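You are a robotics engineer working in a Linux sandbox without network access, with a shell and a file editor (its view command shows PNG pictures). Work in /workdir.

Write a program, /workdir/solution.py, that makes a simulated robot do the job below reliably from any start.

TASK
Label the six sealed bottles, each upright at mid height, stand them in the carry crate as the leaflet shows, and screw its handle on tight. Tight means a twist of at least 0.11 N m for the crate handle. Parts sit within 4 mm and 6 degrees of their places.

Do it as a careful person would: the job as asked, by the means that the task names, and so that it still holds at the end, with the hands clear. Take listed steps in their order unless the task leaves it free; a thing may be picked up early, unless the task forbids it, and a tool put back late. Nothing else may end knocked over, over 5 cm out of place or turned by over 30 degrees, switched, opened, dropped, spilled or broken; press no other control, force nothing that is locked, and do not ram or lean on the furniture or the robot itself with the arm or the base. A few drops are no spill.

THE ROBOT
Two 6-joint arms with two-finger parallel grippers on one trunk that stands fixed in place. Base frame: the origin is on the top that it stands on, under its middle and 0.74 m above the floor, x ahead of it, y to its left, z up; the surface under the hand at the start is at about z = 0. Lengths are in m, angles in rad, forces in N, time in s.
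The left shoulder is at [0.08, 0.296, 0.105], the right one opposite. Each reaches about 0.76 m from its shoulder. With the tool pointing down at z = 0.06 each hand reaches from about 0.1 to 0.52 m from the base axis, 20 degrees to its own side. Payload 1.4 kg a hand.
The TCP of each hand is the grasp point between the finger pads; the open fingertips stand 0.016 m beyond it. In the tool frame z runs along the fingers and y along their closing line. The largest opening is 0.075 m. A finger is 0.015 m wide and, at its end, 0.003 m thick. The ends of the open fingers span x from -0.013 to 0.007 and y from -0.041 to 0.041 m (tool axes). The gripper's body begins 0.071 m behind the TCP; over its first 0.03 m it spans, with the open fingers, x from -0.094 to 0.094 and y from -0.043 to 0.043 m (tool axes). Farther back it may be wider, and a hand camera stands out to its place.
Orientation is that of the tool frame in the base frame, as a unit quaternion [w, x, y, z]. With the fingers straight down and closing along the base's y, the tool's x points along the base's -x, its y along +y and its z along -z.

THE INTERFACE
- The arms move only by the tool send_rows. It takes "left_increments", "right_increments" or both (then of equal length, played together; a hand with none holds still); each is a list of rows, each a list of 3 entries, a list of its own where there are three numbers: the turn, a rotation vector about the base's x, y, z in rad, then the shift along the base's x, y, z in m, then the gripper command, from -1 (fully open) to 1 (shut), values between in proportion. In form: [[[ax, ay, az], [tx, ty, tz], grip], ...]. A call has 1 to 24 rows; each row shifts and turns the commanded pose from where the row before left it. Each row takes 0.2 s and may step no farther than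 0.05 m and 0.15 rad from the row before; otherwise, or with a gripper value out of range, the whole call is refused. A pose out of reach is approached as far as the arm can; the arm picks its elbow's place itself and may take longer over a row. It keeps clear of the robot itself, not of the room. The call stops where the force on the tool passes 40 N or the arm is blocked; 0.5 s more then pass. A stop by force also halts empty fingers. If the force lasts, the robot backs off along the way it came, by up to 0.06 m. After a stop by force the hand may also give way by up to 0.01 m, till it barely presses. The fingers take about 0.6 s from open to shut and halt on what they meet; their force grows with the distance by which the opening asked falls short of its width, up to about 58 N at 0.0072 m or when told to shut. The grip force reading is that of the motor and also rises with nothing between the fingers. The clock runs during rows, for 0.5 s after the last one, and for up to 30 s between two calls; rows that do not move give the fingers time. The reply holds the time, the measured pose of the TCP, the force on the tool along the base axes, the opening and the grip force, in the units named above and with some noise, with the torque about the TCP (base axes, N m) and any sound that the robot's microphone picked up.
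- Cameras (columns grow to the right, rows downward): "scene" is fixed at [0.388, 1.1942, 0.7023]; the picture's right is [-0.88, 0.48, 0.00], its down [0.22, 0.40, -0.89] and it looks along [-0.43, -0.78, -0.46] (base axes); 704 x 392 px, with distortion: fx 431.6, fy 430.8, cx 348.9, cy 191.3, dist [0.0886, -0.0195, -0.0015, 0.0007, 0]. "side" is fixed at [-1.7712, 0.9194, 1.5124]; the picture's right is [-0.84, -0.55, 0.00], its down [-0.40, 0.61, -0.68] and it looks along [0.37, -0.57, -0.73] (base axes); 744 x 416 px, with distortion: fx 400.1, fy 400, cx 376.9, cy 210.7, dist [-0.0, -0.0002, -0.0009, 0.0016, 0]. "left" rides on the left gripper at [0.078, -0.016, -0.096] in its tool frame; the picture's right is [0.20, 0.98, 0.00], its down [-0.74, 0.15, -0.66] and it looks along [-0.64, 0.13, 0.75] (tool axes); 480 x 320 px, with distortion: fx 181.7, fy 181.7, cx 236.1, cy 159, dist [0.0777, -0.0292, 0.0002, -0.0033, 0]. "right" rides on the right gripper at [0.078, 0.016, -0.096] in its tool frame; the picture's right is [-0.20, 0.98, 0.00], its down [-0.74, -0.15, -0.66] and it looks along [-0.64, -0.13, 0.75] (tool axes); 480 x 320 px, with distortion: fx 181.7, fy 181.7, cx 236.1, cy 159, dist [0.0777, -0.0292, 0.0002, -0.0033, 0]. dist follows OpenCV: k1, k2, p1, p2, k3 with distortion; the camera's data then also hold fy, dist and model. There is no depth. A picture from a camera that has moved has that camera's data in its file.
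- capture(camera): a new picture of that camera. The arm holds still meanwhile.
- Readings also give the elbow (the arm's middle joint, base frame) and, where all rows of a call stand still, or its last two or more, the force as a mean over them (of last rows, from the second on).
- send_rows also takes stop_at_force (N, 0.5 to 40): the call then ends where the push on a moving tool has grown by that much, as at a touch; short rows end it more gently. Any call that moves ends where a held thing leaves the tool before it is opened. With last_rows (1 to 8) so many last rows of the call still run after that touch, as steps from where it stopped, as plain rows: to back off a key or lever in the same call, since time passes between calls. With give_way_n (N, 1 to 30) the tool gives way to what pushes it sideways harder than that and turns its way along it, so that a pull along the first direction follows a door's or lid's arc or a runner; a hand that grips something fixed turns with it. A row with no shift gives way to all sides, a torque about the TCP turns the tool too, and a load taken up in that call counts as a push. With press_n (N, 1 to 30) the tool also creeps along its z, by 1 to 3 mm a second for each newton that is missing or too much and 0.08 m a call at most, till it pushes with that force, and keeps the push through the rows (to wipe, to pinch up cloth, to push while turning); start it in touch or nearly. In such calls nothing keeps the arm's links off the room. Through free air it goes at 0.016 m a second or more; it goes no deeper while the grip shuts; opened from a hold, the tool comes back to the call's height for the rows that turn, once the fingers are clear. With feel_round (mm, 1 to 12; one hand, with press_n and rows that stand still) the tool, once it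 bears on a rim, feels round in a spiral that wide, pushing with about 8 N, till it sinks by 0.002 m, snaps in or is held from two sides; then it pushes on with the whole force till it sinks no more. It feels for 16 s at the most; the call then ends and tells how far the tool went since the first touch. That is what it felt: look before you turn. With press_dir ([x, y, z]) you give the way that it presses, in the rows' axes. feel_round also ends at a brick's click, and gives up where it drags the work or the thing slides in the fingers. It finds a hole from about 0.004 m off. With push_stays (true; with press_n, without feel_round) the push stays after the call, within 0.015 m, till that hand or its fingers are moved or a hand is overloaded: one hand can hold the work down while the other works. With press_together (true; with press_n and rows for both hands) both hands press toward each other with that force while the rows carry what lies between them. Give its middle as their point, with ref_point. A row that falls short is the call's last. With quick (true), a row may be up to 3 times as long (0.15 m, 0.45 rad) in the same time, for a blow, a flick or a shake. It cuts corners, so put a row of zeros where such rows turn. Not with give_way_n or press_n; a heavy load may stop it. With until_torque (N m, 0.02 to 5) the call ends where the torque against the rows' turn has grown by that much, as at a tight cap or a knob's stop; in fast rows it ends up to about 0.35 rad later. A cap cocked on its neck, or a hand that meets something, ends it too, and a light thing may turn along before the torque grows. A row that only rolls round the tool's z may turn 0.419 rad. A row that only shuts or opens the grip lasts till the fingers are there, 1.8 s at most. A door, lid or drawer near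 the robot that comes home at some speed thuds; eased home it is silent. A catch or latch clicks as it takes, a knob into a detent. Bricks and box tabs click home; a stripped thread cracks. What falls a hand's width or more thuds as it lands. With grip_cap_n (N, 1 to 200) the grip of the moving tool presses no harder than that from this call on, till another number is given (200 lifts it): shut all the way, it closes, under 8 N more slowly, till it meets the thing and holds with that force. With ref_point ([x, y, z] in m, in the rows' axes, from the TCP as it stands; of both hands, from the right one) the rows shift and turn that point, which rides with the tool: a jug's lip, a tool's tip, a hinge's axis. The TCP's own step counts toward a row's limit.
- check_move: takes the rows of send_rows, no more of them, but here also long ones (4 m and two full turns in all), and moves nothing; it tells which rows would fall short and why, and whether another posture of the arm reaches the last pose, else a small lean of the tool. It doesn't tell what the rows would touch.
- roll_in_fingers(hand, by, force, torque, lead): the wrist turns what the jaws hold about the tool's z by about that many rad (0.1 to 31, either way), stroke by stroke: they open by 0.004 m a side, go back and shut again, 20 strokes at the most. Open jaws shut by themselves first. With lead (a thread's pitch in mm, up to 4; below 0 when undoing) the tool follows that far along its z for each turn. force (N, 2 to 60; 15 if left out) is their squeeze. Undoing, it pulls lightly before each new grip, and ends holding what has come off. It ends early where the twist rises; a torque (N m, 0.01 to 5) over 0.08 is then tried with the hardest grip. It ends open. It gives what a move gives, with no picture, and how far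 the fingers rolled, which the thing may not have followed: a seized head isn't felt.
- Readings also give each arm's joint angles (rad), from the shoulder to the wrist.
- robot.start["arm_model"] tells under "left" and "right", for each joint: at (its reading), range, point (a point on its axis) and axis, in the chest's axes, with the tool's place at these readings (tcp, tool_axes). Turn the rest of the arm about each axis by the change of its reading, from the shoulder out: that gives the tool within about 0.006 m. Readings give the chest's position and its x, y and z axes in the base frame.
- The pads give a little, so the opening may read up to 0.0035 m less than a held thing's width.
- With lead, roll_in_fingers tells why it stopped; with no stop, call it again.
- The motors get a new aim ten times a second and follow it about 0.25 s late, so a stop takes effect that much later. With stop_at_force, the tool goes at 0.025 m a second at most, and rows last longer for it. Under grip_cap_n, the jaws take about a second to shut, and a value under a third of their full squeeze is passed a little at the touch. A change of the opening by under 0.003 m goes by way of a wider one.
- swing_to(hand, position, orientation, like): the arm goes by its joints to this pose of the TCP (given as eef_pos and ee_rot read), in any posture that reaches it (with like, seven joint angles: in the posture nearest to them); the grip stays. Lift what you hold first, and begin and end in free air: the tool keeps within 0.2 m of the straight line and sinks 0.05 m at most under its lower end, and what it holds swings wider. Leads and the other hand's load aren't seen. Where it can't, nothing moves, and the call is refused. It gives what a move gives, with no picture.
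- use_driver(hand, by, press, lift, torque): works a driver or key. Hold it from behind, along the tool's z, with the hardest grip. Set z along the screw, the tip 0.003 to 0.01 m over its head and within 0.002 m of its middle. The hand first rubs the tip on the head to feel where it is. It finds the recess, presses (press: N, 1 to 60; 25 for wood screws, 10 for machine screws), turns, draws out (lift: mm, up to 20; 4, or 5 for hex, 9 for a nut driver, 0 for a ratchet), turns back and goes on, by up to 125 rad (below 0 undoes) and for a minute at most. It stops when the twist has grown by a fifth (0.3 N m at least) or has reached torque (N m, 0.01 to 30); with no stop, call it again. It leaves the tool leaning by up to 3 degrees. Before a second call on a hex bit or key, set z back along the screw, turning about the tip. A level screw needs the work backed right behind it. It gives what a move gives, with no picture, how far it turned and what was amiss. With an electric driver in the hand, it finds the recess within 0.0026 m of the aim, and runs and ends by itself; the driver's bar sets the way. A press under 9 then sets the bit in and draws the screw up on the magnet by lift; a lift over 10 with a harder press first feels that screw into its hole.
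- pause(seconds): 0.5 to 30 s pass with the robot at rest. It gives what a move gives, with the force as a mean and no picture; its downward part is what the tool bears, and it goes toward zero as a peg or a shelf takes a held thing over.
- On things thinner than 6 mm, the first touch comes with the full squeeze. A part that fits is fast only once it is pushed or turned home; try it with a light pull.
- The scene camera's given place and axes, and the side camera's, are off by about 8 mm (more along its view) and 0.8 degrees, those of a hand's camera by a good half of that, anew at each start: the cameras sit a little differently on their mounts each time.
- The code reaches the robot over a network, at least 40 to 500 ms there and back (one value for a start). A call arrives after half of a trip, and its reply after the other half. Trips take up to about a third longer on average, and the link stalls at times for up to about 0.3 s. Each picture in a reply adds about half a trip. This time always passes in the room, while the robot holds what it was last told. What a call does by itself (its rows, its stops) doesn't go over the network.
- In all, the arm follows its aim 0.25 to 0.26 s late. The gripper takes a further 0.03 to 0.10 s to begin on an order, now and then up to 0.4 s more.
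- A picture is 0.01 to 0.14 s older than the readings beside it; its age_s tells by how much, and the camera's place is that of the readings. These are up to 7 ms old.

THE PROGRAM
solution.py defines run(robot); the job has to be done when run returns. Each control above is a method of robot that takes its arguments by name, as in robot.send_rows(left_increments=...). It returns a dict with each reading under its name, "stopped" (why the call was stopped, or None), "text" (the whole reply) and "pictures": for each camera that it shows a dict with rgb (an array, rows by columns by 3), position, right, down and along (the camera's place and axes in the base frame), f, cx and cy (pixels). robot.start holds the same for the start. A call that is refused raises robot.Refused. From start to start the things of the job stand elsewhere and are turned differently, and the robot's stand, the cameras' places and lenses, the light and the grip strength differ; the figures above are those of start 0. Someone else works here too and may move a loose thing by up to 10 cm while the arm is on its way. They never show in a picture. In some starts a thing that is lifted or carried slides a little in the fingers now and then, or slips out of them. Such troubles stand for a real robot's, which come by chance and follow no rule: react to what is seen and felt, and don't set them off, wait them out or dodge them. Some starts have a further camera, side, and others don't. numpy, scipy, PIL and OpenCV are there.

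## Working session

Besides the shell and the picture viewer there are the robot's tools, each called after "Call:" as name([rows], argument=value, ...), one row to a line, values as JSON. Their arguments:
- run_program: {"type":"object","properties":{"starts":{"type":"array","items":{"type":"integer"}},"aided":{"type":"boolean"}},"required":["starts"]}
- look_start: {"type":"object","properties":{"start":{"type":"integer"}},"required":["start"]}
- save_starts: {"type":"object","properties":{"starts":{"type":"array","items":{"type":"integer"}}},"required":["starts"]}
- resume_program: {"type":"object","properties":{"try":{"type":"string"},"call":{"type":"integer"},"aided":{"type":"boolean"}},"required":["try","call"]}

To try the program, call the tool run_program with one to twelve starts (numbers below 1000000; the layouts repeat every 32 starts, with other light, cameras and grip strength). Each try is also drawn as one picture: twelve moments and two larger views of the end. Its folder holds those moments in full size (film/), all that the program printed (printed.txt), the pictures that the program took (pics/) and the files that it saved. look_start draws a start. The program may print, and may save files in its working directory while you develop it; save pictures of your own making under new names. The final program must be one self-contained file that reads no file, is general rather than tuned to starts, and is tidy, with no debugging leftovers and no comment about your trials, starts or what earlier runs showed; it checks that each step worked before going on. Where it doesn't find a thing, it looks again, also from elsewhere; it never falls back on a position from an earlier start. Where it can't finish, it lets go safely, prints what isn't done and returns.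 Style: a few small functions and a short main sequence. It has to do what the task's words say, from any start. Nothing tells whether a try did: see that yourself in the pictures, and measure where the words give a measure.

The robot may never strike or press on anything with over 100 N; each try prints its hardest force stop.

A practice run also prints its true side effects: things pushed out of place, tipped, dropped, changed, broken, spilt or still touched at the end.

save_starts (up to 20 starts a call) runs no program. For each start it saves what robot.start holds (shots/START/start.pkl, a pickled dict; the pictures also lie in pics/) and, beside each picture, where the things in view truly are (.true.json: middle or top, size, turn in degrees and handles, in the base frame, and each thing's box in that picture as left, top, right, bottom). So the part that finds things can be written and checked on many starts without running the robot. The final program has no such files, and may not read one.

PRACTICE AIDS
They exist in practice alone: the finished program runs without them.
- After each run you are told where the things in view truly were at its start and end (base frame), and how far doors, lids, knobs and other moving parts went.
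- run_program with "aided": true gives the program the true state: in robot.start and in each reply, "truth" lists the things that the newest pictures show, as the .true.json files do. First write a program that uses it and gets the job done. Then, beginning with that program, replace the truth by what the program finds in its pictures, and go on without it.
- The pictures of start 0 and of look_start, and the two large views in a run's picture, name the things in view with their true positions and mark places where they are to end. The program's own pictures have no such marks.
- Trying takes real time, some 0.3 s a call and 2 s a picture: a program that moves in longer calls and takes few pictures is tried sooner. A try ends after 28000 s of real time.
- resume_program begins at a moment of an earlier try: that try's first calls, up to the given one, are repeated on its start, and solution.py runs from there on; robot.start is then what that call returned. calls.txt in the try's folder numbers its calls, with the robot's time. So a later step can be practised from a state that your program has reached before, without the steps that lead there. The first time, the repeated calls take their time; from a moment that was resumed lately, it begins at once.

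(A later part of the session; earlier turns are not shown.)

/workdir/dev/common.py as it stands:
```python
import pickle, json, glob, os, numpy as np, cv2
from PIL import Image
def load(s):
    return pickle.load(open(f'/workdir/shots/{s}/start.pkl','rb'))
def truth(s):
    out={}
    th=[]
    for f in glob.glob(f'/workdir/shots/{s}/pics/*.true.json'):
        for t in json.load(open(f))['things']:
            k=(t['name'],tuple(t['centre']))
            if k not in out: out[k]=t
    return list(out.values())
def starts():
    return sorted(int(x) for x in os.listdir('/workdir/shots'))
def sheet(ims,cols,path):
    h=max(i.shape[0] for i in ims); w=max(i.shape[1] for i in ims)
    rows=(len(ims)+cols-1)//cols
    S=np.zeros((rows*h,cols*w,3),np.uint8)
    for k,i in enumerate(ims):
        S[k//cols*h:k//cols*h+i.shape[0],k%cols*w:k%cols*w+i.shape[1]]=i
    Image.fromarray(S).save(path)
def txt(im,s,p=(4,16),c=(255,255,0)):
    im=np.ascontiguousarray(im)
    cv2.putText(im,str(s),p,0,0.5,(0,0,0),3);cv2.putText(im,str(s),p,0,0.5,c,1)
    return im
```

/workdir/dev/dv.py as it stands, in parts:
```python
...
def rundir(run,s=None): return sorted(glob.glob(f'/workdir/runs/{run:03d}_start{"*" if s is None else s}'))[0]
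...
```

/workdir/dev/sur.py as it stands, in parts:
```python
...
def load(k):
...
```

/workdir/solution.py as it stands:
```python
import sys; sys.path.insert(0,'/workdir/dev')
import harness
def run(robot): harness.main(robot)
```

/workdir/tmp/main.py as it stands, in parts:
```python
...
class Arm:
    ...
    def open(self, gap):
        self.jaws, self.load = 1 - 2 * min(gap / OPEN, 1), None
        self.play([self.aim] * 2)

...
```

```bash
cd /workdir/src; cat i_fallen.py k_crate.py l_handle.py
```

```text
# ----------------------------------------------------------- fallen labels

LABEL_LENGTH, PINCH = 0.04, 0.058
PINCH_PITCHES = np.array([5, 15, 25, -5]) * DEG
TURNOVER = 120 * DEG


def fallen(spot, yaw, glue_down=True):
    """A label that lies on the table."""
    return Thing(LABEL, on_table(*spot[:2], yaw) @ (shift(z=0.008) if glue_down else shift(z=0.0005) @ turn(1, np.pi)))


def fit_fallen(view, spot, glue_down):
    """The pose of a label near a spot that fits the picture's edges best."""
    fits = [(*fit_thing([view], label, []), label) for label in (fallen(spot, yaw, glue_down) for yaw in HALF_TURN[::3])]
    move, _, label = max(fits, key=lambda fit: fit[1])
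    return move @ label.pose


def read_label(view, near, emblem):
    """Find how a fallen label lies. Its emblem tells where its top is; if none shows, the glue is up."""
    steps = MM * lattice((-60, 60, 4), (-60, 60, 4), (0, 0, 1))
    paper = sample(view.hues["white"] * view.clear, view.project(near + steps[:, None] + patch((-16, 16), (-16, 16)))).mean(1)
    if paper.max() < 0.6:
        raise Setback("a fallen label is out of sight")
    spot = near + steps[np.argmax(paper - 3 * np.linalg.norm(steps, axis=1))]
    pose = fit_fallen(view, spot, True)
    poses = np.array([pose @ on_table(x * MM, y * MM, yaw * DEG) for x, y, yaw in lattice((-3, 3, 0.6), (-3, 3, 0.6), (0, 270, 90))])
    likeness = emblems(view, poses) @ emblem
    glue_down = likeness.max() > 0.45
    pose = poses[likeness.argmax()] if glue_down else fit_fallen(view, spot, False)
    return fallen(pose[:3, 3], heading(pose[:3, 1]) - np.pi / 2, glue_down)


def inspect_label(arm, table, label, bench):
    poses = (arm.eased(tool_pose(label.place + [0, 0, height], bearing(label.place) + aside, 10 * DEG))
             for height in (0.06, 0.09) for aside in ASIDE)
    plan = plan_with_room(arm, table, (Plan(pose=T, legs=[([T], OPEN, None)]) for T in poses), [label], bench)
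    if plan:
        label.pose, label.confirmed = read_label(go_to(arm, table, plan.pose, OPEN), label.place, table.emblem).pose, True


def pinch_plan(arm, label, half_turns, pitch):
    """With the fingertips just clear of the table: by its arched ends if the glue is down, else by its raised edges."""
    yaw = heading(label.pose[:3, 1]) + half_turns * np.pi - np.pi / 2 * label.upright
    height = 0.0025 + 0.004 * np.cos(pitch) + 0.007 * abs(np.sin(pitch))
    grip = tool_pose([*label.place[:2], height], yaw, pitch) @ shift(z=-0.012)
    ready, hover = arm.eased(shift(z=0.05) @ grip), shift(z=0.012) @ grip
    return Plan(label=label, pitch=pitch, ready=ready, hover=hover, load=as_load(label, grip),
                legs=[([ready, hover, grip], PINCH, None)])


def pinch_label(arm, table, plan):
    label = plan.label
    move = locate(arm, go_to(arm, table, plan.ready, PINCH), label, table.things(label))
    hover = move @ plan.hover
    arm.settle(hover)
    depth = arm.sink(hover, 0.022)
    arm.settle(hover)
    arm.creep(shift(z=0.0025 - depth) @ hover)
    arm.take(plan.load, LABEL_LENGTH if label.upright else LABEL_GAP, 5, [hover, arm.eased(move @ plan.ready)], 0.005)
    table.strays.remove(label)


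def onward_picks(arm, label, bottle):
    """The pinches with which a label can go onto a lying bottle or, if its glue is up, be turned over."""
    if label.upright:
        picks = (pinch_plan(arm, label, 1, pitch) for pitch in PINCH_PITCHES)
        return (pick for pick in picks if room_for(arm, drop_plan(bottle, pick.load, 0).legs, []) > 0)
    return (pinch_plan(arm, label, half_turns, pitch) for pitch in np.array([43, -38, 35, -32]) * DEG for half_turns in (0, 1))


def shifting_plans(arm, table, label, bottle):
    """Ways to lay a fallen label on a free spot, turned so that it can be taken onward from there."""
    fixed = table.things(label, *table.loose())
    picks = (pinch_plan(arm, label, half_turns, pitch) for pitch in PINCH_PITCHES for half_turns in (0, 1))
    picks = [pick for pick in picks if room_for(arm, pick.legs, fixed) > -0.004]
    for spot, aside in product(free_spots(arm, table, [label, *table.loose()])[:150:5], (95, -95, 0, 180)):
        goal = fallen(spot, bearing(spot) + aside * DEG, label.upright)
        onward = choose(arm, onward_picks(arm, goal, bottle), fixed + [bottle])
        for pick in picks if onward else ():
            place = goal.pose @ inv(pick.load.pose)
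            hover = arm.eased(shift(z=0.05) @ place)
            yield Plan(pick=pick, goal=goal, place=place, hover=hover, legs=pick.legs + onward.legs + [([hover, place], PINCH, None)])


def shift_label(arm, table, plan):
    pinch_label(arm, table, plan.pick)
    slip = check_load(arm, go_to(arm, table, plan.hover))
    arm.settle(shift(z=0.006) @ plan.place @ slip, 0.002)
    arm.open(PINCH)
    plan.goal.confirmed = True
    table.strays.append(plan.goal)
    arm.glide(plan.hover, step=0.012)


def turnover_plans(arm, table, pick):
    """Places to let go of a label with the hand swung so far that it falls on its other side."""
    last = pick.pitch - np.sign(pick.pitch) * TURNOVER
    for spot, aside in product(free_spots(arm, table, [pick.label, *table.loose()])[:200:4], (112, -112, 128, -128, 50, -50, 30, -30, 0)):
        pose = tool_pose(spot + [0, 0, 0.105 * (abs(last) - 32 * DEG)], bearing(spot) + aside * DEG, last)
        yield Plan(spot=spot, pose=pose, legs=[([pose], PINCH, None)])


def turn_over(arm, table, pick, bench):
    plan = plan_with_room(arm, table, turnover_plans(arm, table, pick), [pick.label], bench + pick.legs)
    if plan:
        pinch_label(arm, table, pick)
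        arm.travel(plan.pose, table.things())
        arm.open(PINCH)
        table.strays.append(fallen(plan.spot, 0))


def stray_step(arm, table, bottle, bench):
    """Do the next piece of getting a fallen label onto the bottle in the cradle. Tells whether there was one."""
    label, lying = table.strays[0], bottle or lying_in(table.cradle)
    if not label.confirmed:
        inspect_label(arm, table, label, bench)
        return True
    pick = choose(arm, onward_picks(arm, label, lying), table.things(label) + [lying])
    if pick is None:
        plan = plan_with_room(arm, table, shifting_plans(arm, table, label, lying), [label], bench)
        if plan:
            shift_label(arm, table, plan)
    elif not label.upright:
        turn_over(arm, table, pick, bench)
    elif bottle:
        plan = plan_with_room(arm, table, [drop_plan(bottle, pick.load, 0)], [bottle, table.cradle], bench + pick.legs)
        if plan:
            pinch_label(arm, table, pick)
            set_label(arm, table, bottle, plan)
    else:
        return False
    return True
# ------------------------------------------------------------------- crate

CRATE_PITCH = 15
# A bottle's way into a cell: its bottom's shift toward the side it leans to and its height (mm), its lean (degrees).
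ENTRY = [(-5, 74, 15), (-5, 54, 15), (-5, 45, 15), (-5, 39, 15), (4, 35, 15), (3, 27, 8), (1, 17, 4), (0, 8, 2), (0, 0, 0)]
# How far (mm) the hand may trail each of the later ones before the bottle counts as stuck.
TRAIL = (7, 7, 7.5, 11, 13, 13, 11)
RETRIES = np.array([[0, 0], [0, 4], [0, -4], [-7, 0], [7, 0], [-5, 6], [-5, -6], [5, 6], [5, -6]]) * MM


def row_of(table, colour):
    """The numbers of the cells for a colour. Amber takes the row toward the robot, unless a row is begun."""
    begun = [(table.cell_of(b) < 3) == (b.colour == "amber") for b in table.bottles if table.cell_of(b) is not None]
    amber_first = begun[0] if begun else table.crate.pose[0, 1] < 0
    return range(3) if amber_first == (colour == "amber") else range(3, 6)


def grip_yaw(table, bottle):
    """From where to grip a standing bottle so that its label looks outward when the hand faces the crate."""
    cell = table.crate.pose @ CELLS[row_of(table, bottle.colour)[1]]
    return bearing(cell[:3, 3]) + heading(bottle.pose[:3, 0]) - heading(cell[:3, 0])


def way_in(arm, cell, side, load):
    """The tool's poses for the ENTRY into a cell; the low edge of the leaning bottom finds the opening."""
    frame = shift(*cell[:3, 3]) @ turn(2, side)
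    upright = inv(frame) @ cell @ inv(load.pose)
    return [arm.eased(frame @ shift(s * MM, 0, z * MM) @ turn(1, lean * DEG) @ upright,
                      apply(frame, [0, 0, max(z * MM, 0.03)]), 4 * DEG) for s, z, lean in ENTRY]


def entry_plan(arm, cell, pitch, aside, side):
    """Bring a bottle to a cell from a side; its grip has a pitch and is turned aside from facing the cell."""
    cap = apply(cell, [0, 0, CAP_HEIGHT])
    load = as_load(Thing(BOTTLE, cell), tool_pose(cap, bearing(cap) + aside, pitch))
    path = way_in(arm, cell, side, load)
    look = arm.eased(shift(0.07 * np.cos(side), 0.07 * np.sin(side)) @ path[0])
    clear = arm.eased(path[-1] @ shift(z=-0.045))
    return Plan(cell=cell, side=side, look=look, load=load,
                legs=[([look], CAP_GAP, load), (path[::2], CAP_GAP, None), ([path[-1], clear], 0.042, None)])


def open_sides(table, cell):
    """The directions in which no crated bottle stands beside a cell, those toward the arm first."""
    gaps = np.array([b.place - cell[:3, 3] for b in table.crated()] + [[1, 1, 0]])[:, :2]
    for side in bearing(cell[:3, 3]) + np.pi + ASIDE * 1.25:
        lane = np.outer(np.arange(0, 0.1, 0.01), [np.cos(side), np.sin(side)])
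        if np.linalg.norm(gaps[:, None] - lane, axis=2).min() > 0.054:
            yield side


def crate_plans(arm, table, bottles, number):
    """Ways to take one of some standing bottles to a cell with its label outward."""
    cell, fixed = table.crate.pose @ CELLS[number], table.things(table.crate, *table.loose())
    for pitch, aside in product((CRATE_PITCH, 19, 24), ASIDE[:7] * 0.75):
        entries = (entry_plan(arm, cell, pitch * DEG, aside, side) for side in open_sides(table, cell))
        for entry in islice((e for e in entries if room_for(arm, e.legs, fixed) > 0.005), 2):
            for bottle in bottles:
                pick = pick_plan(arm, bottle, bottle.pose @ inv(entry.load.pose))
                if arm.reaches(pick.ready, pick.grip, pick.lifted):
                    yield Plan(pick=pick, entry=entry, number=number, legs=pick.legs + entry.legs)


def lower_in(arm, path):
    """Go down a way in with a light shiver. If the bottle sticks, go back up and tell so."""
    for k, trail in enumerate(TRAIL, 1):
        poses = straight(path[k - 1], path[k], 0.002)
        arm.play([arm.joints(T) + 0.3 * SHIVER * (-1) ** n for n, T in enumerate(poses)] + [arm.joints(path[k])])
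        if arm.pose[2, 3] - path[k][2, 3] > trail * MM:
            arm.glide(*path[k - 1::-1], step=0.006)
            return False
    return True


def put_in_crate(arm, table, plan):
    bottle, entry = plan.pick.bottle, plan.entry
    for attempt, offset in enumerate(RETRIES):
        if attempt % 3 == 0:
            if attempt:
                arm.glide(entry.look, step=0.01)
            view = arm.look() if attempt else go_to(arm, table, entry.look, None, bottle)
            if set_down_if_slid(arm, table, view):
                return
            cell = table.crate.pose @ CELLS[plan.number]
            cell = locate_crate(arm, view, table) @ cell
        path = way_in(arm, shift(*apply(turn(2, entry.side), [*offset, 0])) @ cell, entry.side, arm.load)
        arm.glide(path[0], step=0.01)
        arm.settle(path[1], 0.001)
        if lower_in(arm, path[1:]):
            break
    else:
        arm.glide(path[0], entry.look, step=0.01)
        raise Setback("the bottle does not go into its cell")
    arm.glide(shift(z=-0.003) @ path[-1], step=0.004)
    bottle.pose = table.crate.pose @ CELLS[plan.number]
    arm.open(0.042)
    arm.glide(arm.eased(path[-1] @ shift(z=-0.045)), step=0.01)


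def locate_crate(arm, view, table):
    """Locate the crate together with the bottles in it."""
    crated = table.crated()
    others = table.things(table.crate, arm.load.thing, *crated)
    move = locate(arm, view, table.crate, others, [(CRATE, np.eye(4))] + [(BOTTLE, cell) for cell in crated.values()])
    for bottle, cell in crated.items():
        bottle.pose = table.crate.pose @ cell
    return move


def crating_step(arm, table):
    """Do the next piece of filling the crate, far cells first. Tells whether there was one."""
    taken = [table.cell_of(b) for b in table.bottles]
    empty = [n for n in range(6) if n not in taken]
    if not empty:
        return False
    number = max(empty, key=lambda n: reach((table.crate.pose @ CELLS[n])[:3, 3]))
    bottles = [b for b in table.loose() if number in row_of(table, b.colour)]
    bottles.sort(key=lambda b: np.linalg.norm(b.middle - table.crate.place))
    blocked = []
    for plan in crate_plans(arm, table, [b for b in bottles if b.upright and b.spin_known], number):
        if room_for(arm, plan.pick.legs, table.things(*table.loose())) > 0.002:
            plan.in_way = in_way(arm, plan.legs, [b for b in table.loose() if b is not plan.pick.bottle], 0.007)
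            if not plan.in_way:
                pick_up(arm, table, plan.pick)
                put_in_crate(arm, table, plan)
                return True
            blocked.append(plan)
    plan = min(blocked, key=lambda p: len(p.in_way), default=Plan(in_way=[], legs=[]))
    if not move_bottle(arm, table, plan.in_way + bottles, plan.legs):
        raise Setback("no bottle can be got at")
    return True
# ------------------------------------------------------------------ handle

ENGAGED, PRELOAD = 0.052, 0.012
FORK, STROKE, SLACK = 0.028, 100 * DEG, 20 * DEG
TWIST, PRY, SAG = 0.2, 6.0, 0.0025
PECKS = np.array(sorted(([3.2 * i + 1.6 * j, 2.8 * j, 0] for i in range(-5, 6) for j in range(-3, 4)),
                        key=lambda offset: np.hypot(offset[0], 1.2 * offset[1]))) * MM


def way_to_stud(arm, crate, load, yaw):
    """The tool's poses that lower the held handle's foot toward the stud; high up the handle may lean."""
    feet = [crate.point(z=height) for height in (0.18, 0.155, 0.13, 0.11, 0.09, 0.07)]
    return [arm.eased(shift(*foot) @ turn(2, yaw) @ inv(load.pose), foot, max(2 * DEG, 4 * (foot[2] - 0.08))) for foot in feet]


def draw_plan(arm, handle, quarter, slack, pitch):
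    """Grip the bar across or by its ends, with the middle of the pads, and draw the handle from its stand."""
    bar, (gap, width) = handle.point(z=BAR), ((0.045, 0.015), (OPEN, 0.058))[quarter % 2]
    turned = about(bar, turn(2, slack)) @ handle.pose
    yaw = heading(turned[:3, 0]) + quarter * np.pi / 2
    grip = tool_pose(apply(on_table(*bar[:2], yaw), [-0.01 * np.sin(pitch), 0, bar[2]]), yaw, pitch)
    ready, drawn = arm.eased(shift(z=0.03) @ grip @ shift(z=-0.02)), shift(z=0.034) @ grip
    lifted, load = arm.eased(shift(z=0.02) @ drawn), as_load(handle, grip, turned)
    aside = about(polar(0, 0, 0), turn(2, -0.075 / reach(bar))) @ ready
    return Plan(aside=aside, ready=ready, grip=grip, drawn=drawn, lifted=lifted, load=load, gap=gap, width=width,
                legs=[([aside, ready, grip], gap, None), ([drawn], width, None), ([lifted], width, load)])


def draw_plans(arm, handle):
    quarters = sorted(range(4), key=lambda q: abs(wrap(heading(handle.pose[:3, 0]) + q * np.pi / 2 - bearing(handle.place))))
    for slack, pitch, quarter in product((0, 15, -15), (24, 30, 37, 44, 52, 60), quarters[:2]):
        yield draw_plan(arm, handle, quarter, slack * DEG, pitch * DEG)


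def take_handle(arm, table, plan):
    """The bar is seen almost level, so it takes two views to find its distance."""
    handle, views = table.handle, []
    go_to(arm, table, plan.aside, plan.gap)
    for pose in (plan.aside, plan.ready):
        arm.settle(pose, tries=1)
        views.append(arm.look())
    move = locate(arm, views[1], handle, table.things(handle), more=views[:1])
    arm.settle(arm.eased(move @ plan.ready), tries=1)
    arm.settle(move @ plan.grip)
    arm.take(plan.load, plan.width, FIRM, [move @ plan.drawn, arm.eased(move @ plan.lifted)], 0.004)


def grip_pitch(pose):
    """How far the fingers point forward of a thing's axis, given its pose in tool axes."""
    return np.arctan2(-pose[0, 2], -pose[2, 2])


def pivot_plan(arm, spot, wanted):
    """With the handle's foot on a spot, the hand swings round the bar till the handle has the wanted pose in it."""
    held = inv(arm.load.pose)
    standing = on_table(*spot[:2], bearing(spot) - facing(held))
    path = [standing @ held, *straight(standing @ held, standing @ inv(wanted), 0.004)]
    hover, clear = (arm.eased(shift(z=0.025) @ T) for T in (path[0], path[-1]))
    return Plan(hover=hover, path=path, clear=clear, legs=[([hover, *path[::4], clear], arm.gap, None)])


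def pivot_handle(arm, table, pitch):
    """Let the held handle turn in the fingers till their grip has a pitch."""
    wanted, others = turn(1, pitch - grip_pitch(arm.load.pose)) @ arm.load.pose, table.things(table.handle)
    plan = choose(arm, (pivot_plan(arm, spot, wanted) for spot in free_spots(arm, table, [table.handle])), others)
    if plan is None:
        raise Setback("no room to take the handle anew")
    arm.travel(plan.hover, others)
    touching = shift(z=0.012 - arm.sink(shift(z=0.012) @ plan.path[0], 0.028))
    arm.glide(shift(z=-PRELOAD) @ touching @ plan.path[0], step=0.004)
    arm.squeeze(4)
    arm.glide(*(shift(z=-PRELOAD) @ touching @ T for T in plan.path), shift(z=0.004) @ touching @ plan.path[-1], step=0.003)
    arm.squeeze(FIRM)
    arm.load.pose = wanted
    arm.glide(plan.clear, step=0.006)


def check_handle(arm, view, swing):
    """Measure the held handle. Tells whether its foot is in view; without it, a swing cannot be told."""
    before = arm.load.pose
    check_load(arm, view, swing)
    beyond = past_foot(view, view.tool @ arm.load.pose, np.arange(8.5, 13, 0.5))
    seen = view.shows(beyond).sum() >= 3 and share(view, "red", beyond) < 0.2
    if not seen:
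        arm.load.pose = before
    return seen


def make_handy(arm, table):
    """A far handle has to be gripped at a steep pitch, which hides its foot from the camera."""
    over_stud = table.crate.point(z=0.072 + BAR)
    pitch = np.arccos(-arm.eased(tool_pose(over_stud, bearing(over_stud), 20 * DEG))[2, 2])
    for _ in range(4 if grip_pitch(arm.load.pose) > 33 * DEG else 0):
        pivot_handle(arm, table, pitch)
        if not check_handle(arm, arm.look(), 21):
            arm.load.pose = turn(1, 10 * DEG) @ arm.load.pose
        elif grip_pitch(arm.load.pose) > pitch - 2.5 * DEG:
            return


def stud_plan(arm, crate, side):
    """Look at the crate from a side, then lower the held handle between the rows."""
    yaw, back = bearing(crate.place) - facing(inv(arm.load.pose)), bearing(crate.place) + side
    path = way_to_stud(arm, crate, arm.load, yaw)
    look = arm.eased(shift(-0.135 * np.cos(back), -0.135 * np.sin(back), 0.01) @ path[-1])
    return Plan(look=look, yaw=yaw, legs=[([look, path[0]], arm.gap, arm.load), (path, arm.gap, None)])


def peck(arm, hover, offsets, deepest):
    """Lower the held handle here and there, till its foot goes in, but not too deep. Tells whether it did."""
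    for offset in offsets:
        top = shift(*offset) @ hover
        arm.settle(top, 0.001, 2)
        depth = arm.sink(top, 0.017)
        if depth > 0.0115:
            depth = arm.sink(shift(z=-0.017) @ top, 0.013) + 0.017
            if depth < deepest:
                arm.glide(shift(z=-depth) @ top, step=0.004)
                return True
        arm.glide(top, step=0.008)
    return False


def feel_for_stud(arm, table, plan, offsets):
    """The handle's foot sinks a little on the stud, more when it slips over it, most on the bridge beside it."""
    handle, crate = table.handle, table.crate
    view = go_to(arm, table, plan.look, None, handle)
    check_handle(arm, view, 15)
    path = way_to_stud(arm, crate, arm.load, plan.yaw)
    move = shift(*SAG * unit(crate.place - [*BASE, 0])) @ locate_crate(arm, view, table)
    path = [arm.eased(move @ T) for T in path]
    along = crate.pose[:3, 0] * np.sign(crate.pose[:3, 0] @ path[-1][:3, 2])
    beside = [arm.eased(shift(*-0.028 * along) @ T) for T in path]
    arm.travel(beside[0], table.things(handle))
    arm.glide(*beside[1:], step=0.008)
    arm.settle(beside[-1], 0.002)
    bridge = arm.sink(beside[-1], 0.033)
    arm.glide(beside[-1], step=0.008)
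    found = peck(arm, shift(z=0.023 - bridge) @ path[-1], apply(turn(2, heading(along)), offsets), 0.0216)
    if not found:
        arm.glide(*beside[::-1], step=0.008)
    return found


def mount_handle(arm, table):
    plan = choose(arm, (stud_plan(arm, table.crate, side * DEG) for side in (0, 25, -25, 50, -50)), table.things(table.handle), -0.004)
    if plan is None:
        raise Setback("the stud is out of reach")
    if not any(feel_for_stud(arm, table, plan, PECKS[:count] + [x * MM, y * MM, 0])
               for count, x, y in ((19, 0, 0), (19, 1.6, 0.9), (31, 1.6, -0.9))):
        raise Setback("the handle does not go onto its stud")
    table.handle.pose = on_table(*table.crate.place[:2], heading((arm.pose @ arm.load.pose)[:3, 0])) @ shift(z=ENGAGED)
    table.mounted = True
    arm.open(arm.load.gap)
    arm.glide(arm.eased(shift(z=0.045) @ arm.target), step=0.008)


def stroke_plan(arm, handle, pitch):
    """The half-open fingers straddle the bar and turn it clockwise, like a fork."""
    bar = handle.point(z=BAR + 0.001)
    across = wrap(2 * (bearing(bar) - heading(handle.pose[:3, 0]) + 30 * DEG)) / 2 - 30 * DEG
    first = max(np.arctan2(np.sin(across) * np.cos(pitch), np.cos(across)), -STROKE)
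    poses = [tool_pose(bar, bearing(bar), pitch, roll) for roll in np.linspace(first, STROKE, 5)]
    over = [arm.eased(shift(z=0.045) @ T) for T in (poses[0], poses[-1])]
    return Plan(pitch=pitch, first=first, entry=poses[0], over=over[0], legs=[(poses + over, 0.045, None)])


def turn_bar(arm, entry, angle):
    """Roll the hand slowly by an angle. Tells whether it stalled: the twist rose, or the bar pries the fingers apart."""
    for part in np.array_split(np.arange(0.02, angle, 0.02), int(angle / 0.48) + 1):
        stopped = arm.play([arm.joints(entry @ turn(2, roll)) for roll in part], until_torque=TWIST)
        if stopped or arm.grip_force > PRY:
            return not stopped or "torque" in stopped
    return False


def tighten(arm, table):
    """One stroke on the handle."""
    handle = table.handle
    plan = choose(arm, (stroke_plan(arm, handle, pitch * DEG) for pitch in (18, 22, 27, 32, 38)), table.things(handle), -0.004)
    if plan is None:
        raise Setback("the handle is out of reach")
    view = go_to(arm, table, plan.over, 0.045)
    if not handle.confirmed:
        find_bar([view], handle)
    move = locate(arm, view, handle, table.bottles)
    plan = stroke_plan(arm, handle, plan.pitch)
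    arm.glide(plan.over)
    entry = shift(z=apply(move, handle.middle)[2] - handle.middle[2]) @ plan.entry
    arm.settle(entry, 0.002)
    arm.open(FORK)
    table.stalls = table.stalls + 1 if turn_bar(arm, entry, STROKE - plan.first) else 0
    handle.pose[:3, :3] = turn(2, heading(np.cross(arm.pose[:3, 1], [0, 0, 1])) + SLACK)[:3, :3]
    arm.open(0.045)
    arm.glide(arm.eased(shift(z=0.045) @ arm.target), step=0.015)


def handle_step(arm, table):
    """Do the next piece of screwing on the handle. Tells whether there was one."""
    if table.tight:
        return False
    if not table.mounted:
        plan = choose(arm, draw_plans(arm, table.handle), table.things(table.handle), 0.001)
        if plan is None:
            raise Setback("the handle cannot be got at")
        take_handle(arm, table, plan)
        make_handy(arm, table)
        mount_handle(arm, table)
    else:
        tighten(arm, table)
    return True
```

```bash
cd /workdir; cat dev/harness.py; cat dev/rs.sh dev/ctx.sh; cat dev/build.py
```

```text
"""dev harness: logs skills against the truth, saves the state before each skill for resume_program"""
import sys,io,os,pickle,traceback,time,functools
import build,rec
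M=build.load()
from main import *
np.set_printoptions(precision=1,suppress=True,linewidth=170)
SH=dict(BOTTLE=BOTTLE,LABEL=LABEL,RACK=RACK,CRADLE=CRADLE,CRATE=CRATE,HANDLE=HANDLE,STAND=STAND,**{f'S{k}':s for k,s in enumerate(SLOTS)})
NAME={BOTTLE:'sealed bottle',CRADLE:'bottle cradle',CRATE:'carry crate',HANDLE:'crate handle',RACK:'sticky label',LABEL:'sticky label',STAND:'handle stand'}
class P(pickle.Pickler):
    def persistent_id(s,o):
        if isinstance(o,rec.Rec): return 'robot'
        return next((k for k,v in SH.items() if v is o),None)
def dumps(o): f=io.BytesIO();P(f).dump(o);return f.getvalue()
def loads(b,robot=None):
    u=pickle.Unpickler(io.BytesIO(b));u.persistent_load=lambda k:robot if k=='robot' else SH[k];return u.load()
G=Plan(max_calls=1080,max_setbacks=4,setbacks=0,robot=None,base=0,states={},f=None,notes=[])
def n(): return G.base+len(G.robot.log)-1
def log(*a): print(*a,file=G.f,flush=True)
def nearest(name,p):
    T=[t for t in G.robot.truth or [] if t['name']==name]
    return min(T,key=lambda t:np.linalg.norm(t['centre']-p)) if T else None
def err(thing):
    p=thing.middle
    t=nearest(NAME[thing.shape],p)
    if t is None or thing.shape is RACK: return ''
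    return 'err %s z %.1f tilt %s yaw %.1f/%s'%(1000*(p-t['centre'])[:2],1000*t['centre'][2],t.get('tilt'),heading(thing.pose[:3,0])/DEG,t['yaw'])
def hook(name,after=None,before=None,obj=M):
    f=getattr(obj,name)
    @functools.wraps(f)
    def g(*a,**k):
        if G.robot is None: return f(*a,**k)
        if before: before(*a,**k)
        r=f(*a,**k)
        if after: after(r,*a,**k)
        return r
    setattr(obj,name,g)
def mark(name):
    def b(arm,table,*a,**k):
        G.arm,G.table=arm,table
        if name.endswith('_step'): G.states[n()]=dumps((arm,table))
        else: log(f'[{n()} t{G.robot.last["clock"]:.0f}] {name}',*(['r %.2f az %.0f'%(reach(x.middle),bearing(x.middle)/DEG) for x in a if isinstance(x,Thing)]))
    hook(name,before=b)
for nm in 'pivot_handle survey labelling_step crating_step handle_step pick_up raise_up carry_level stand_down lay_in_cradle take_label set_label press_label inspect_label pinch_label shift_label turn_over put_in_crate take_handle mount_handle tighten let_go put_back'.split():
    if hasattr(M,nm): mark(nm)
def a_fit(r,views,thing,others,parts=None,*a,**k):
    move,hits=r[:2]
    moved=Thing(thing.shape,move@thing.pose)
    log(f'   {n()} fit {NAME[thing.shape].split()[-1]} views {len(views)} move',1000*(moved.middle-thing.middle),'rot',step_between(np.eye(4),move)[1]/DEG,'hits %.2f'%hits,err(moved))
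    G.notes.append((n(),'fit',dumps((thing.shape,thing.pose,move,parts,[(o.shape,o.pose) for o in others],views[0].tool,views[0].pose))))
hook('fit_thing',a_fit)
hook('share',lambda r,views,hue,*a,**k: log('      share',hue,'%.2f'%r) if sys._getframe(2).f_code.co_name=='locate' else None)
def a_label(r,views,bottle,*a,**k):
    t=nearest('sticky label',bottle.point(.025,0,.075));b=nearest('sealed bottle',bottle.middle)
    s=''
    if t and b:
        d=np.array(t['centre'])-b['centre'];s='true height %.1f spin err %.1f'%(78.5+1000*d@bottle.pose[:3,2],np.arctan2(d@bottle.pose[:3,1],d@bottle.pose[:3,0])/DEG)+' radial %.1f'%(1000*np.hypot(d@bottle.pose[:3,1],d@bottle.pose[:3,0]))
    log(f'   {n()} label',r and round(1000*r,1),s)
hook('find_label',a_label)
hook('take',lambda r,arm,*a,**k:log(f'   {n()} gap %.1f > %.1f'%(1000*arm.load.width,1000*arm.gap)),obj=Arm)
hook('lower_in',lambda r,arm,path:log(f'   {n()} lower_in',r))
hook('sink',lambda r,arm,h,d:log(f'   {n()} sink {d} {r:.4f}'),obj=Arm)
hook('turn_bar',lambda r,arm,*a:log(f'   {n()} turn_bar',r,arm.grip_force,G.robot.last['left_moment']))
hook('settle',lambda r,arm,T,*a,**k:log(f'   {n()} settle',1000*step_between(T,arm.pose)[0],step_between(T,arm.pose)[1]/DEG,'pitch %.0f'%(np.arccos(-T[2,2])/DEG)),obj=Arm)
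hook('play',lambda r,arm,*a,**k:r and log(f'   {n()} STOP',r,''),obj=Arm)
def b_load(arm,*a,**k): G.l0=arm.load.pose
hook('check_load',lambda r,arm,*a,**k:log(f'   {n()} load',1000*step_between(G.l0,arm.load.pose)[0],step_between(G.l0,arm.load.pose)[1]/DEG,err(Thing(arm.load.shape,arm.pose@arm.load.pose))),b_load)
hook('calibrate',lambda r,*a:log('   offsets',r[0]/DEG,'mount',1000*(r[1]-MOUNT)[:3,3]))
class Enough(Exception): pass
def b_play(*a,**k):
    if n()>G.max_calls: raise Enough('calls')
hook('play',None,b_play,obj=Arm)
def b_letgo(*a):
    G.setbacks+=1
    if G.setbacks>=G.max_setbacks: raise Enough('setbacks')
hook('let_go',None,b_letgo)
def mode_b():
    sv=M.survey
    def survey(arm,table,*a):
        sv(arm,table,*a)
        for b in table.bottles: b.labelled=b.spin_known=True
        table.slots=list(SLOTS)
    M.survey=survey
    def fl(views,bottle,*a,**k): bottle.spin_known=True;return .075
    M.find_label=fl
def strip_test():
    tb=M.turn_bar
    def turn_bar(arm,entry,angle):
        r=tb(arm,entry,angle)
        if r and G.table.stalls==1:
            T=arm.target
            for k in range(1,16):
                arm.play([arm.joints(T@turn(2,.03*k))]*2);L=G.robot.last;h=[t for t in L['truth'] if t['name'] in('crate handle','carry crate')]
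                log('   strip %d lag %.3f'%(k,arm.aim[5]-arm.q[5]),L['left_moment'],arm.grip_force,arm.gap,[t['yaw'] for t in h],[l for l in L['text'].split('\n') if 'crack' in l])
        return r
    M.turn_bar=turn_bar
def main(robot,body=None,resume=None):
    import re
    st=re.search(r'_start(\d+)',os.getcwd());G.start=st=int(st.group(1)) if st else 0
    if 100000<=st<300000: mode_b()
    if 200000<=st<400000: strip_test()
    if 500000<=st<600000: mode_h()
    if 700000<=st: forced(st//100000)
    G.robot=robot=rec.Rec(robot);G.f=open('log.txt','w');log(os.getcwd())
    M.print=lambda *a:(log(f'   {n()} PRINT',*a),str(a[0]).startswith(('setback','not done','done')) and print(n(),*a))
    try:
        if resume:
            import glob
            d=glob.glob(f'/workdir/runs/{resume[0]}*')[0];G.base=resume[1]
            G.arm,G.table=loads(pickle.load(open(d+'/states.pkl','rb'))[0][resume[1]],robot)
            body(robot,G.arm,G.table)
        else: (body or M.run)(robot)
        print('ran to the end at call',n(),'t',robot.last['clock'])
    except Exception as e:
        tb=traceback.extract_tb(e.__traceback__);print(repr(e),'call',n(),'>'.join(f'{f.name}:{f.lineno}' for f in tb[1:] if f.name!='g'))
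        try: robot.capture(camera='left');robot.capture(camera='scene')
        except Exception: pass
    finally:
        robot.save();pickle.dump((G.states,G.notes,G.base),open('states.pkl','wb'));G.f.close()
def steps(robot,arm,table):
    while M.labelling_step(arm,table) or M.crating_step(arm,table) or M.handle_step(arm,table): pass
def mode_h():
    M.labelling_step=M.crating_step=lambda *a:False
    M.tighten=lambda *a:1/0
    G.max_calls,G.max_setbacks=170,1
def forced(kind):
    sl,ls=M.set_label,M.labelling_step;G.forced=None
    def set_label(arm,table,bottle,plan):
        if G.forced or len(table.slots)>0: return sl(arm,table,bottle,plan)
        G.forced=n()
        if kind==8: M.go_to(arm,table,plan.hover);arm.settle(shift(z=.012)@plan.drop)
        else:
            P=turnover_plans(arm,table,Plan(pitch=36*DEG,label=None)) if kind==7 else (Plan(pose=T,legs=[([T],.05,None)]) for T in (tool_pose(s+[0,0,.06],bearing(s)+80*DEG,0) for s in free_spots(arm,table,[])))
            arm.travel(choose(arm,(p for p in P if room_for(arm,[([shift(*p.pose[:2,3],.03)@tool_pose([0,0,0],0)],.05,None)],table.things())>.005),table.things(),-1).pose,table.things())
        arm.open(.05);G.setbacks-=1;raise Setback('forced drop')
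    def labelling_step(arm,table):
        if G.forced and not all(b.labelled for b in table.bottles) and (n()>G.forced+230 or G.setbacks>G.s0+1):
            log('CHEAT');table.strays=[];table.unpressed=False;G.setbacks=G.s0;fl=M.find_label
            for b in table.bottles: b.labelled=b.spin_known=True
            def find_label(v,b,*a): r=fl(v,b,*a);b.spin_known=True;return r or .075
            M.find_label=find_label
        if not G.forced: G.s0=G.setbacks
        return ls(arm,table)
    M.set_label,M.labelling_step=set_label,labelling_step
def near_labels(p): return [(t['centre'],t['tilt'],t['yaw']) for t in G.robot.truth or [] if t['name']=='sticky label' and np.linalg.norm((t['centre']-p)[:2])<.09]
hook('read_label',lambda r,view,near,e:log(f'   {n()} read',1000*r.place,r.upright,heading(r.pose[:3,0])/DEG,near_labels(near)))
hook('find_free_labels',lambda r,top,t:log('   slots',len(t.slots),'strays',[1000*l.place for l in t.strays],t.unpressed))
hook('press_label',lambda r,arm,table,b,*a:log('   pressed',near_labels(b.middle)[:2]))
#!/bin/bash
# rs.sh [try call [body]]
if [ -z "$1" ]; then A=""; else A=",harness.${3:-steps},('$1',$2)"; fi
printf "import sys; sys.path.insert(0,'/workdir/dev')\nimport harness\ndef run(robot): harness.main(robot$A)\n" > /workdir/solution.py
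cd /workdir/dev; python -c "import harness"
#!/bin/bash
# ctx.sh run start [lines before]: the lines before each setback
grep -v "views 19" /workdir/runs/$(printf %03d $1)_start$2/log.txt | cut -c1-160 | grep -B${3:-5} "setback"
import glob,sys
def source(): return '\n\n'.join(open(f).read().rstrip('\n')+'\n' for f in sorted(glob.glob('/workdir/src/[a-z]_*.py')))
def load():
    import types
    s=source();
    if __import__('os').getcwd().endswith('dev'): open('/workdir/tmp/main.py','w').write(s)
    m=types.ModuleType('main');exec(compile(s,'/workdir/tmp/main.py','exec'),m.__dict__);sys.modules['main']=m;return m
```

```bash
cd /workdir; grep -v "share\|views 19\|fit label views" runs/043_start900051/log.txt | cut -c1-170 | awk 'NR>0' | grep -n "setback\|Setback\|slip\|STOP\|left the tool" | head -40
```

```text
37:   104 STOP stopped in row 10 (left hand): the held thing left the tool; the commanded pose is now the measured one 
38:   104 PRINT setback: stopped in row 10 (left hand): the held thing left the tool; the commanded pose is now the measured one
126:   312 STOP stopped in row 15 (left hand): the held thing left the tool; the commanded pose is now the measured one 
127:   312 PRINT setback: stopped in row 15 (left hand): the held thing left the tool; the commanded pose is now the measured one
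137:   355 PRINT setback: a place is out of reach
147:   398 PRINT setback: a place is out of reach
```

```bash
cd /workdir; grep -v "share\|views 19\|fit label views" runs/043_start900051/log.txt | cut -c1-170 | sed -n '30,46p;118,150p'; cat dev/show.py | head -40; cat dev/rd.py
```

```text
   94 settle [-0.3  0.7 -1.2] [ 0.1 -0.  -0.2] pitch 5
   98 fit bottle views 1 move [ 0.5 -0.6 -0.1] rot [ 0.  -0.   0.1] hits 0.45 err [-3.3  1.3] z 43.0 tilt 90 yaw 89.1/0.0
   98 label 76.5 true height 75.5 spin err 1.0 radial 21.0
   pressed [([0.203, 0.129, 0.064], 3, -180.0)]
[98 t166] raise_up
   100 fit bottle views 1 move [-0.1 -1.4  0.3] rot [-0.   0.   0.2] hits 0.36 err [-3.3 -0.1] z 43.0 tilt 90 yaw 1.2/0.0
   101 settle [1.1 0.1 0.1] [-0.2 -0.  -0. ] pitch 10
   104 STOP stopped in row 10 (left hand): the held thing left the tool; the commanded pose is now the measured one 
   104 PRINT setback: stopped in row 10 (left hand): the held thing left the tool; the commanded pose is now the measured one
[104 t176] let_go
[106 t179] survey
   offsets [-0.   0.  -0.3  1.6 -0.8 -1. ] mount [ 7.1 -2.4 -2.1]
   145 label 75.0 true height 74.5 spin err -0.1 radial 21.0
   slots 5 strays [] False
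[145 t216] raise_up
   147 fit bottle views 1 move [ 0.4 -1.3  0.2] rot [-0.   0.  -0.6] hits 0.38 err [-1.4 -0.6] z 43.0 tilt 90 yaw -0.2/0.0
   149 settle [-0.6 -0.2 -0.7] [ 0.   0.  -0.2] pitch 10
[292 t548] lay_in_cradle r 0.26 az 39
   295 load [ 0.2  0.8 -3.1] [-0.2 -0.9  0. ] err [ 0.3 -2.2] z 128.0 tilt 24 yaw -129.9/169.0
   295 fit cradle views 1 move [ 0.4 -0.2  0.3] rot [-0.   0.   0.1] hits 0.33 err [-3.5  1.2] z 18.0 tilt 0 yaw -90.7/-90.0
   297 settle [-0.5  0.6  0.2] [0.  0.1 0.1] pitch 5
[302 t571] take_label
   306 settle [0.1 0.1 0.6] [ 0.1 -0.1  0. ] pitch 5
   311 gap 36.8 > 36.8
[311 t587] set_label r 0.22 az -51
   312 STOP stopped in row 15 (left hand): the held thing left the tool; the commanded pose is now the measured one 
   312 PRINT setback: stopped in row 15 (left hand): the held thing left the tool; the commanded pose is now the measured one
[312 t590] let_go
[314 t593] survey
   offsets [-0.   0.1 -0.3  1.4 -0.7 -1.1] mount [ 7.1 -3.  -2.6]
   353 label 72.0 true height 74.5 spin err -0.4 radial 22.0
   353 label None true height 74.5 spin err 0.8 radial 21.9
   353 label 74.8 true height 76.5 spin err -2.1 radial 20.9
   slots 2 strays [array([252.,   0.,   8.])] False
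[353 t628] inspect_label r 0.36 az -57
   355 read [249.9  -1.1   0.5] False -132.60252552079376 [([0.245, 0.006, 0.01], 161, -44.0)]
   355 PRINT setback: a place is out of reach
[355 t650] let_go
[357 t654] survey
   offsets [-0.   0.1 -0.2  1.3 -0.6 -0.9] mount [ 7.5 -2.6 -2.4]
   396 label None true height 74.5 spin err 0.8 radial 21.9
   396 label 72.3 true height 74.5 spin err -1.7 radial 22.0
   396 label 75.1 true height 76.5 spin err -2.2 radial 20.9
   slots 2 strays [array([248.,  -4.,   8.])] False
[396 t690] inspect_label r 0.36 az -58
   398 read [244.6  -3.    0.5] False -163.25020601775353 [([0.245, 0.006, 0.01], 161, -44.0)]
   398 PRINT setback: a place is out of reach
"""show.py run start call... : overlay of fitted edges (magenta=prior, green=fit)"""
import harness,sys,build
build.load=lambda:harness.M
from dv import *
def fits(run,s=None):
    d=rundir(run,s);L=pickle.load(open(d+'/rec.pkl','rb'));st,notes,base=pickle.load(open(d+'/states.pkl','rb'))
    C={c['k']+base:c for c in captures(L)}
    return C,[(n,harness.loads(b)) for n,k,b in notes if k=='fit'],st
def mkview(c,tool,pose):
    v=View(c['pic'],c['gap']);v.place(tool,inv(tool)@pose);return v
if __name__=='__main__':
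    run=int(sys.argv[1]);C,F,st=fits(run,None if sys.argv[2]=='-' else sys.argv[2]);ims=[]
    sc=float(os.environ.get('SC',1.6))
    for call in map(int,sys.argv[3:]):
        f=[x for n,x in F if n==call]
        if f:
            shape,pose,move,parts,others,tool,cam=f[0];v=mkview(C[call],tool,cam);O=[harness.Thing(s,p) for s,p in others];parts=parts or [(shape,np.eye(4))]
            im=overlay(v,[carried(P,model_edges(v,parts,P,O)) for P in (pose,move@pose)][0 if os.environ.get('PR') else 1:],sc,cols=((255,0,255),(0,255,0))[0 if os.environ.get('PR') else 1:])
        else:
            im=C[call]['pic']['rgb'];im=cv2.resize(im,(int(480*sc),int(320*sc)))[::-1,::-1]
        ims.append(txt(im,call))
    sheet(ims,2 if len(ims)>1 else 1,'/workdir/tmp/a.png')
from dv import *
import sys
d=rundir(int(sys.argv[1]),None if sys.argv[2]=='-' else sys.argv[2]);L=pickle.load(open(d+'/rec.pkl','rb'));base=pickle.load(open(d+'/states.pkl','rb'))[2]
for k in range(int(sys.argv[3]),int(sys.argv[4])+1):
    n,kw,r=L[k-base]
    if n=='capture': print(k,n);continue
    print(k,n[:4],len(kw.get('left_increments',[])),{a:b for a,b in kw.items() if 'incre' not in a},'t%.1f'%r['clock'],np.round(1000*np.array(r['left_eef_pos']),1),'F',r['left_ft_force'],'M',r['left_moment'],'gap %.1f'%(1000*r['left_finger_gap']),r['left_gripper_force'],r['stopped'] or '',[l for l in r['text'].split('\n') if 'sound' in l or 'hear' in l])
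```

```bash
cd /workdir/dev; SC=1.6 python show.py 43 900051 355 398; python rd.py 43 900051 310 313; python - <<'E'
import pickle
from dv import *
L=pickle.load(open(rundir(43,'900051')+'/rec.pkl','rb'))
for k in (311,312,355): 
    r=L[k][2]; print(k,[(t['name'],t['centre'],t['yaw'],t.get('tilt')) for t in r.get('truth',[]) if 'label' in t['name'] or 'cradle' in t['name']])
print(L[312][2]['text'][:1500])
E
```

```text
310 send 3 {} t584.6 [215.1 -65.7  47. ] F [-0.4, 1.2, 1.3] M [0.0, 0.01, 0.02] gap 36.8 3.5  []
311 send 8 {} t586.8 [215.4 -65.8  89.7] F [0.1, 0.7, -1.5] M [-0.04, -0.04, -0.01] gap 36.8 4.2  []
312 send 15 {} t590.3 [200.7  29.  193.1] F [0.0, -1.9, -0.8] M [0.05, -0.03, 0.0] gap 25.9 0.0 stopped in row 15 (left hand): the held thing left the tool; the commanded pose is now the measured one ['heard: thud']
313 send 2 {} t591.5 [200.   29.7 195.6] F [0.3, -1.8, 0.9] M [-0.01, 0.03, -0.01] gap 38.2 0.0  []
311 [('sticky label', [0.136, 0.484, 0.075], -112.0, 90), ('sticky label', [0.253, 0.404, 0.075], -150.0, 90), ('sticky label', [0.172, -0.134, 0.042], -163.0, 0), ('sticky label', [0.254, 0.265, 0.077], -73.0, 90), ('sticky label', [0.219, -0.063, 0.084], -163.0, 0), ('sticky label', [0.235, -0.115, 0.042], -163.0, 0), ('label rack', [0.188, -0.072, 0.023], -73.0, 0)]
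312 [('sticky label', [0.136, 0.484, 0.075], -112.0, 90), ('sticky label', [0.253, 0.404, 0.075], -150.0, 90), ('sticky label', [0.172, -0.134, 0.042], -163.0, 0), ('sticky label', [0.254, 0.265, 0.077], -73.0, 90), ('sticky label', [0.245, 0.006, 0.01], -45.0, 161), ('sticky label', [0.235, -0.115, 0.042], -163.0, 0), ('label rack', [0.188, -0.072, 0.023], -73.0, 0), ('bottle cradle', [0.201, 0.142, 0.018], -90.0, 0)]
355 [('sticky label', [0.136, 0.484, 0.075], -112.0, 90), ('sticky label', [0.253, 0.404, 0.075], -150.0, 90), ('sticky label', [0.172, -0.134, 0.042], -163.0, 0), ('sticky label', [0.254, 0.265, 0.077], -73.0, 90), ('sticky label', [0.245, 0.006, 0.01], -44.0, 161), ('sticky label', [0.235, -0.115, 0.042], -163.0, 0), ('label rack', [0.188, -0.072, 0.023], -73.0, 0)]
clock: 590.3
left_eef_pos: [0.2007, 0.029, 0.1931]
left_ee_rot: [0.143, 0.637, 0.754, -0.07]
left_ft_force: [0.0, -1.9, -0.8]
left_moment: [0.05, -0.03, 0.0]
left_finger_gap: 0.0259
left_gripper_force: 0.0
left_joint angles: [1.126, 0.024, 0.0, 1.524, 1.276, 1.56, -0.274]
left_elbow: [0.0725, 0.2769, 0.3701]
right_eef_pos: [0.2523, -0.4107, 0.3187]
right_ee_rot: [0.348, 0.239, 0.902, -0.093]
right_ft_force: [0.4, 0.2, -0.7]
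right_moment: [0.0, 0.0, 0.0]
right_finger_gap: 0.0748
right_gripper_force: 0.0
right_joint angles: [-0.524, -0.407, 0.0, 1.429, 1.384, 1.569, -0.003]
right_elbow: [-0.0116, -0.2591, 0.3478]
left joints allow a turn about the tool's z of: [1.745, -2.443]
chest position: [-0.0001, 0.0, 0.1051]
chest axes: [[1.0, 0.0, 0.0], [0.0, 1.0, 0.0], [0.0, 0.0, 1.0]]
heard: thud
stopped in row 15 (left hand): the held thing left the tool; the commanded pose is now the measured one
```

View /workdir/tmp/a.png

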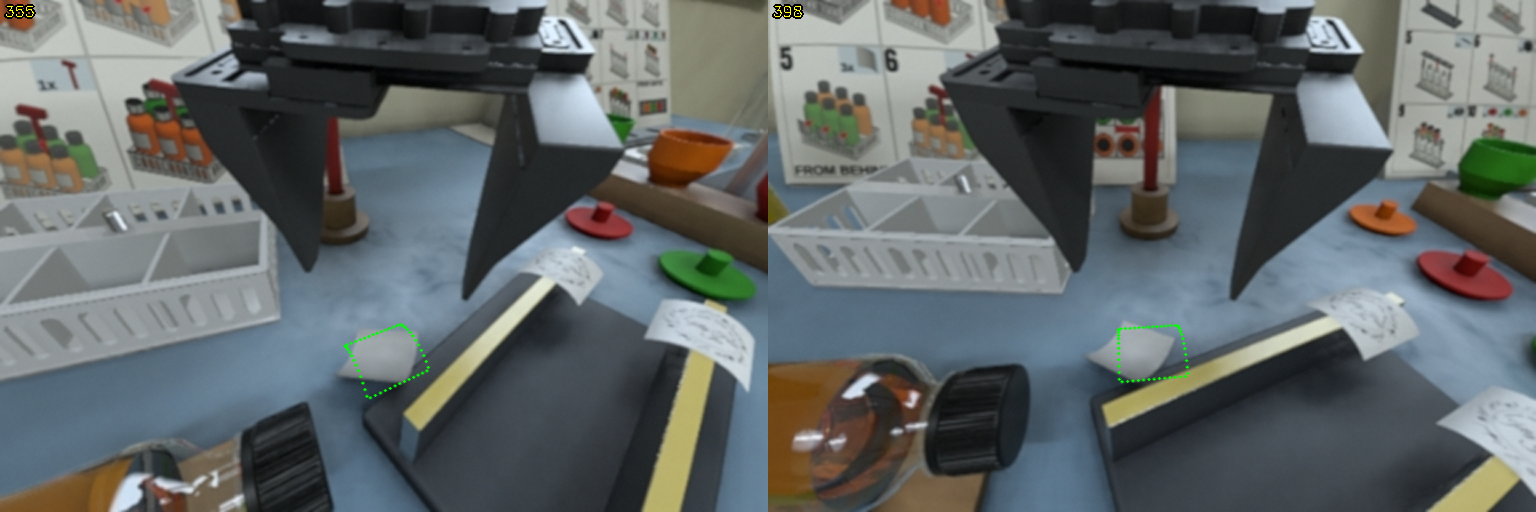

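```bash
cd /workdir/runs; for d in 03[2-9]_* 04*; do if [ -f $d/log.txt ]; then n=$(grep -c "gap .* >" $d/log.txt); s=$(grep "STOP.*left the tool" $d/log.txt | awk '{print $1}' | tr '\n' ' '); last=$(grep -o "^\[[0-9]*" $d/log.txt | tail -1); echo "$d takes=$n last=$last slips: $s"; fi; done; cat /workdir/dev/rec.py
```

```text
032_start34 takes=0 last=[68 slips: 
033_start34 takes=0 last=[277 slips: 
034_start34 takes=0 last=[277 slips: 278 
036_start100002 takes=0 last=[458 slips: 
036_start100003 takes=0 last=[347 slips: 
036_start100007 takes=0 last=[345 slips: 
036_start200004 takes=0 last=[464 slips: 
036_start200005 takes=0 last=[437 slips: 
036_start200006 takes=0 last=[237 slips: 
037_start100009 takes=6 last=[665 slips: 
037_start100010 takes=9 last=[736 slips: 
037_start100011 takes=9 last=[522 slips: 
037_start200002 takes=11 last=[683 slips: 690 
037_start200003 takes=18 last=[1018 slips: 
037_start200007 takes=6 last=[789 slips: 
038_start300000 takes=1 last=[360 slips: 
038_start300008 takes=5 last=[469 slips: 128 
038_start400003 takes=26 last=[894 slips: 
038_start400012 takes=31 last=[866 slips: 222 
038_start400023 takes=28 last=[1383 slips: 596 
038_start400031 takes=19 last=[686 slips: 
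040_start500000 takes=1 last=[611 slips: 
040_start500009 takes=3 last=[1563 slips: 
040_start500023 takes=1 last=[409 slips: 
040_start600002 takes=4 last=[99 slips: 
040_start600021 takes=4 last=[102 slips: 
041_start500000 takes=1 last=[66 slips: 
041_start500005 takes=1 last=[76 slips: 
041_start500006 takes=0 last=[42 slips: 
041_start500009 takes=1 last=[67 slips: 
041_start500023 takes=1 last=[76 slips: 
042_start500000 takes=1 last=[88 slips: 
042_start500005 takes=1 last=[85 slips: 
042_start500006 takes=1 last=[87 slips: 
042_start500009 takes=1 last=[88 slips: 
042_start500023 takes=1 last=[88 slips: 
042_start500049 takes=1 last=[89 slips: 
043_start400032 takes=3 last=[152 slips: 
043_start400055 takes=14 last=[449 slips: 
043_start400063 takes=26 last=[721 slips: 
043_start700040 takes=25 last=[866 slips: 
043_start800047 takes=25 last=[743 slips: 731 
043_start900051 takes=12 last=[396 slips: 104 312 
"""dev wrapper: records every call so that a run can be replayed offline"""
import pickle,time
class Rec:
    def __init__(s,robot): s.robot=robot;s.start=robot.start;s.Refused=robot.Refused;s.log=[('start',{},dict(robot.start))];s.truth=robot.start.get('truth');s.last=robot.start
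    def __getattr__(s,name):
        def call(**kw):
            r=getattr(s.robot,name)(**kw);s.log.append((name,kw,r))
            if r.get('truth') is not None and name=='capture': s.truth=r['truth']
            if name!='capture': s.last=r
            return r
        return call
    def save(s): pickle.dump(s.log,open('rec.pkl','wb'))
```

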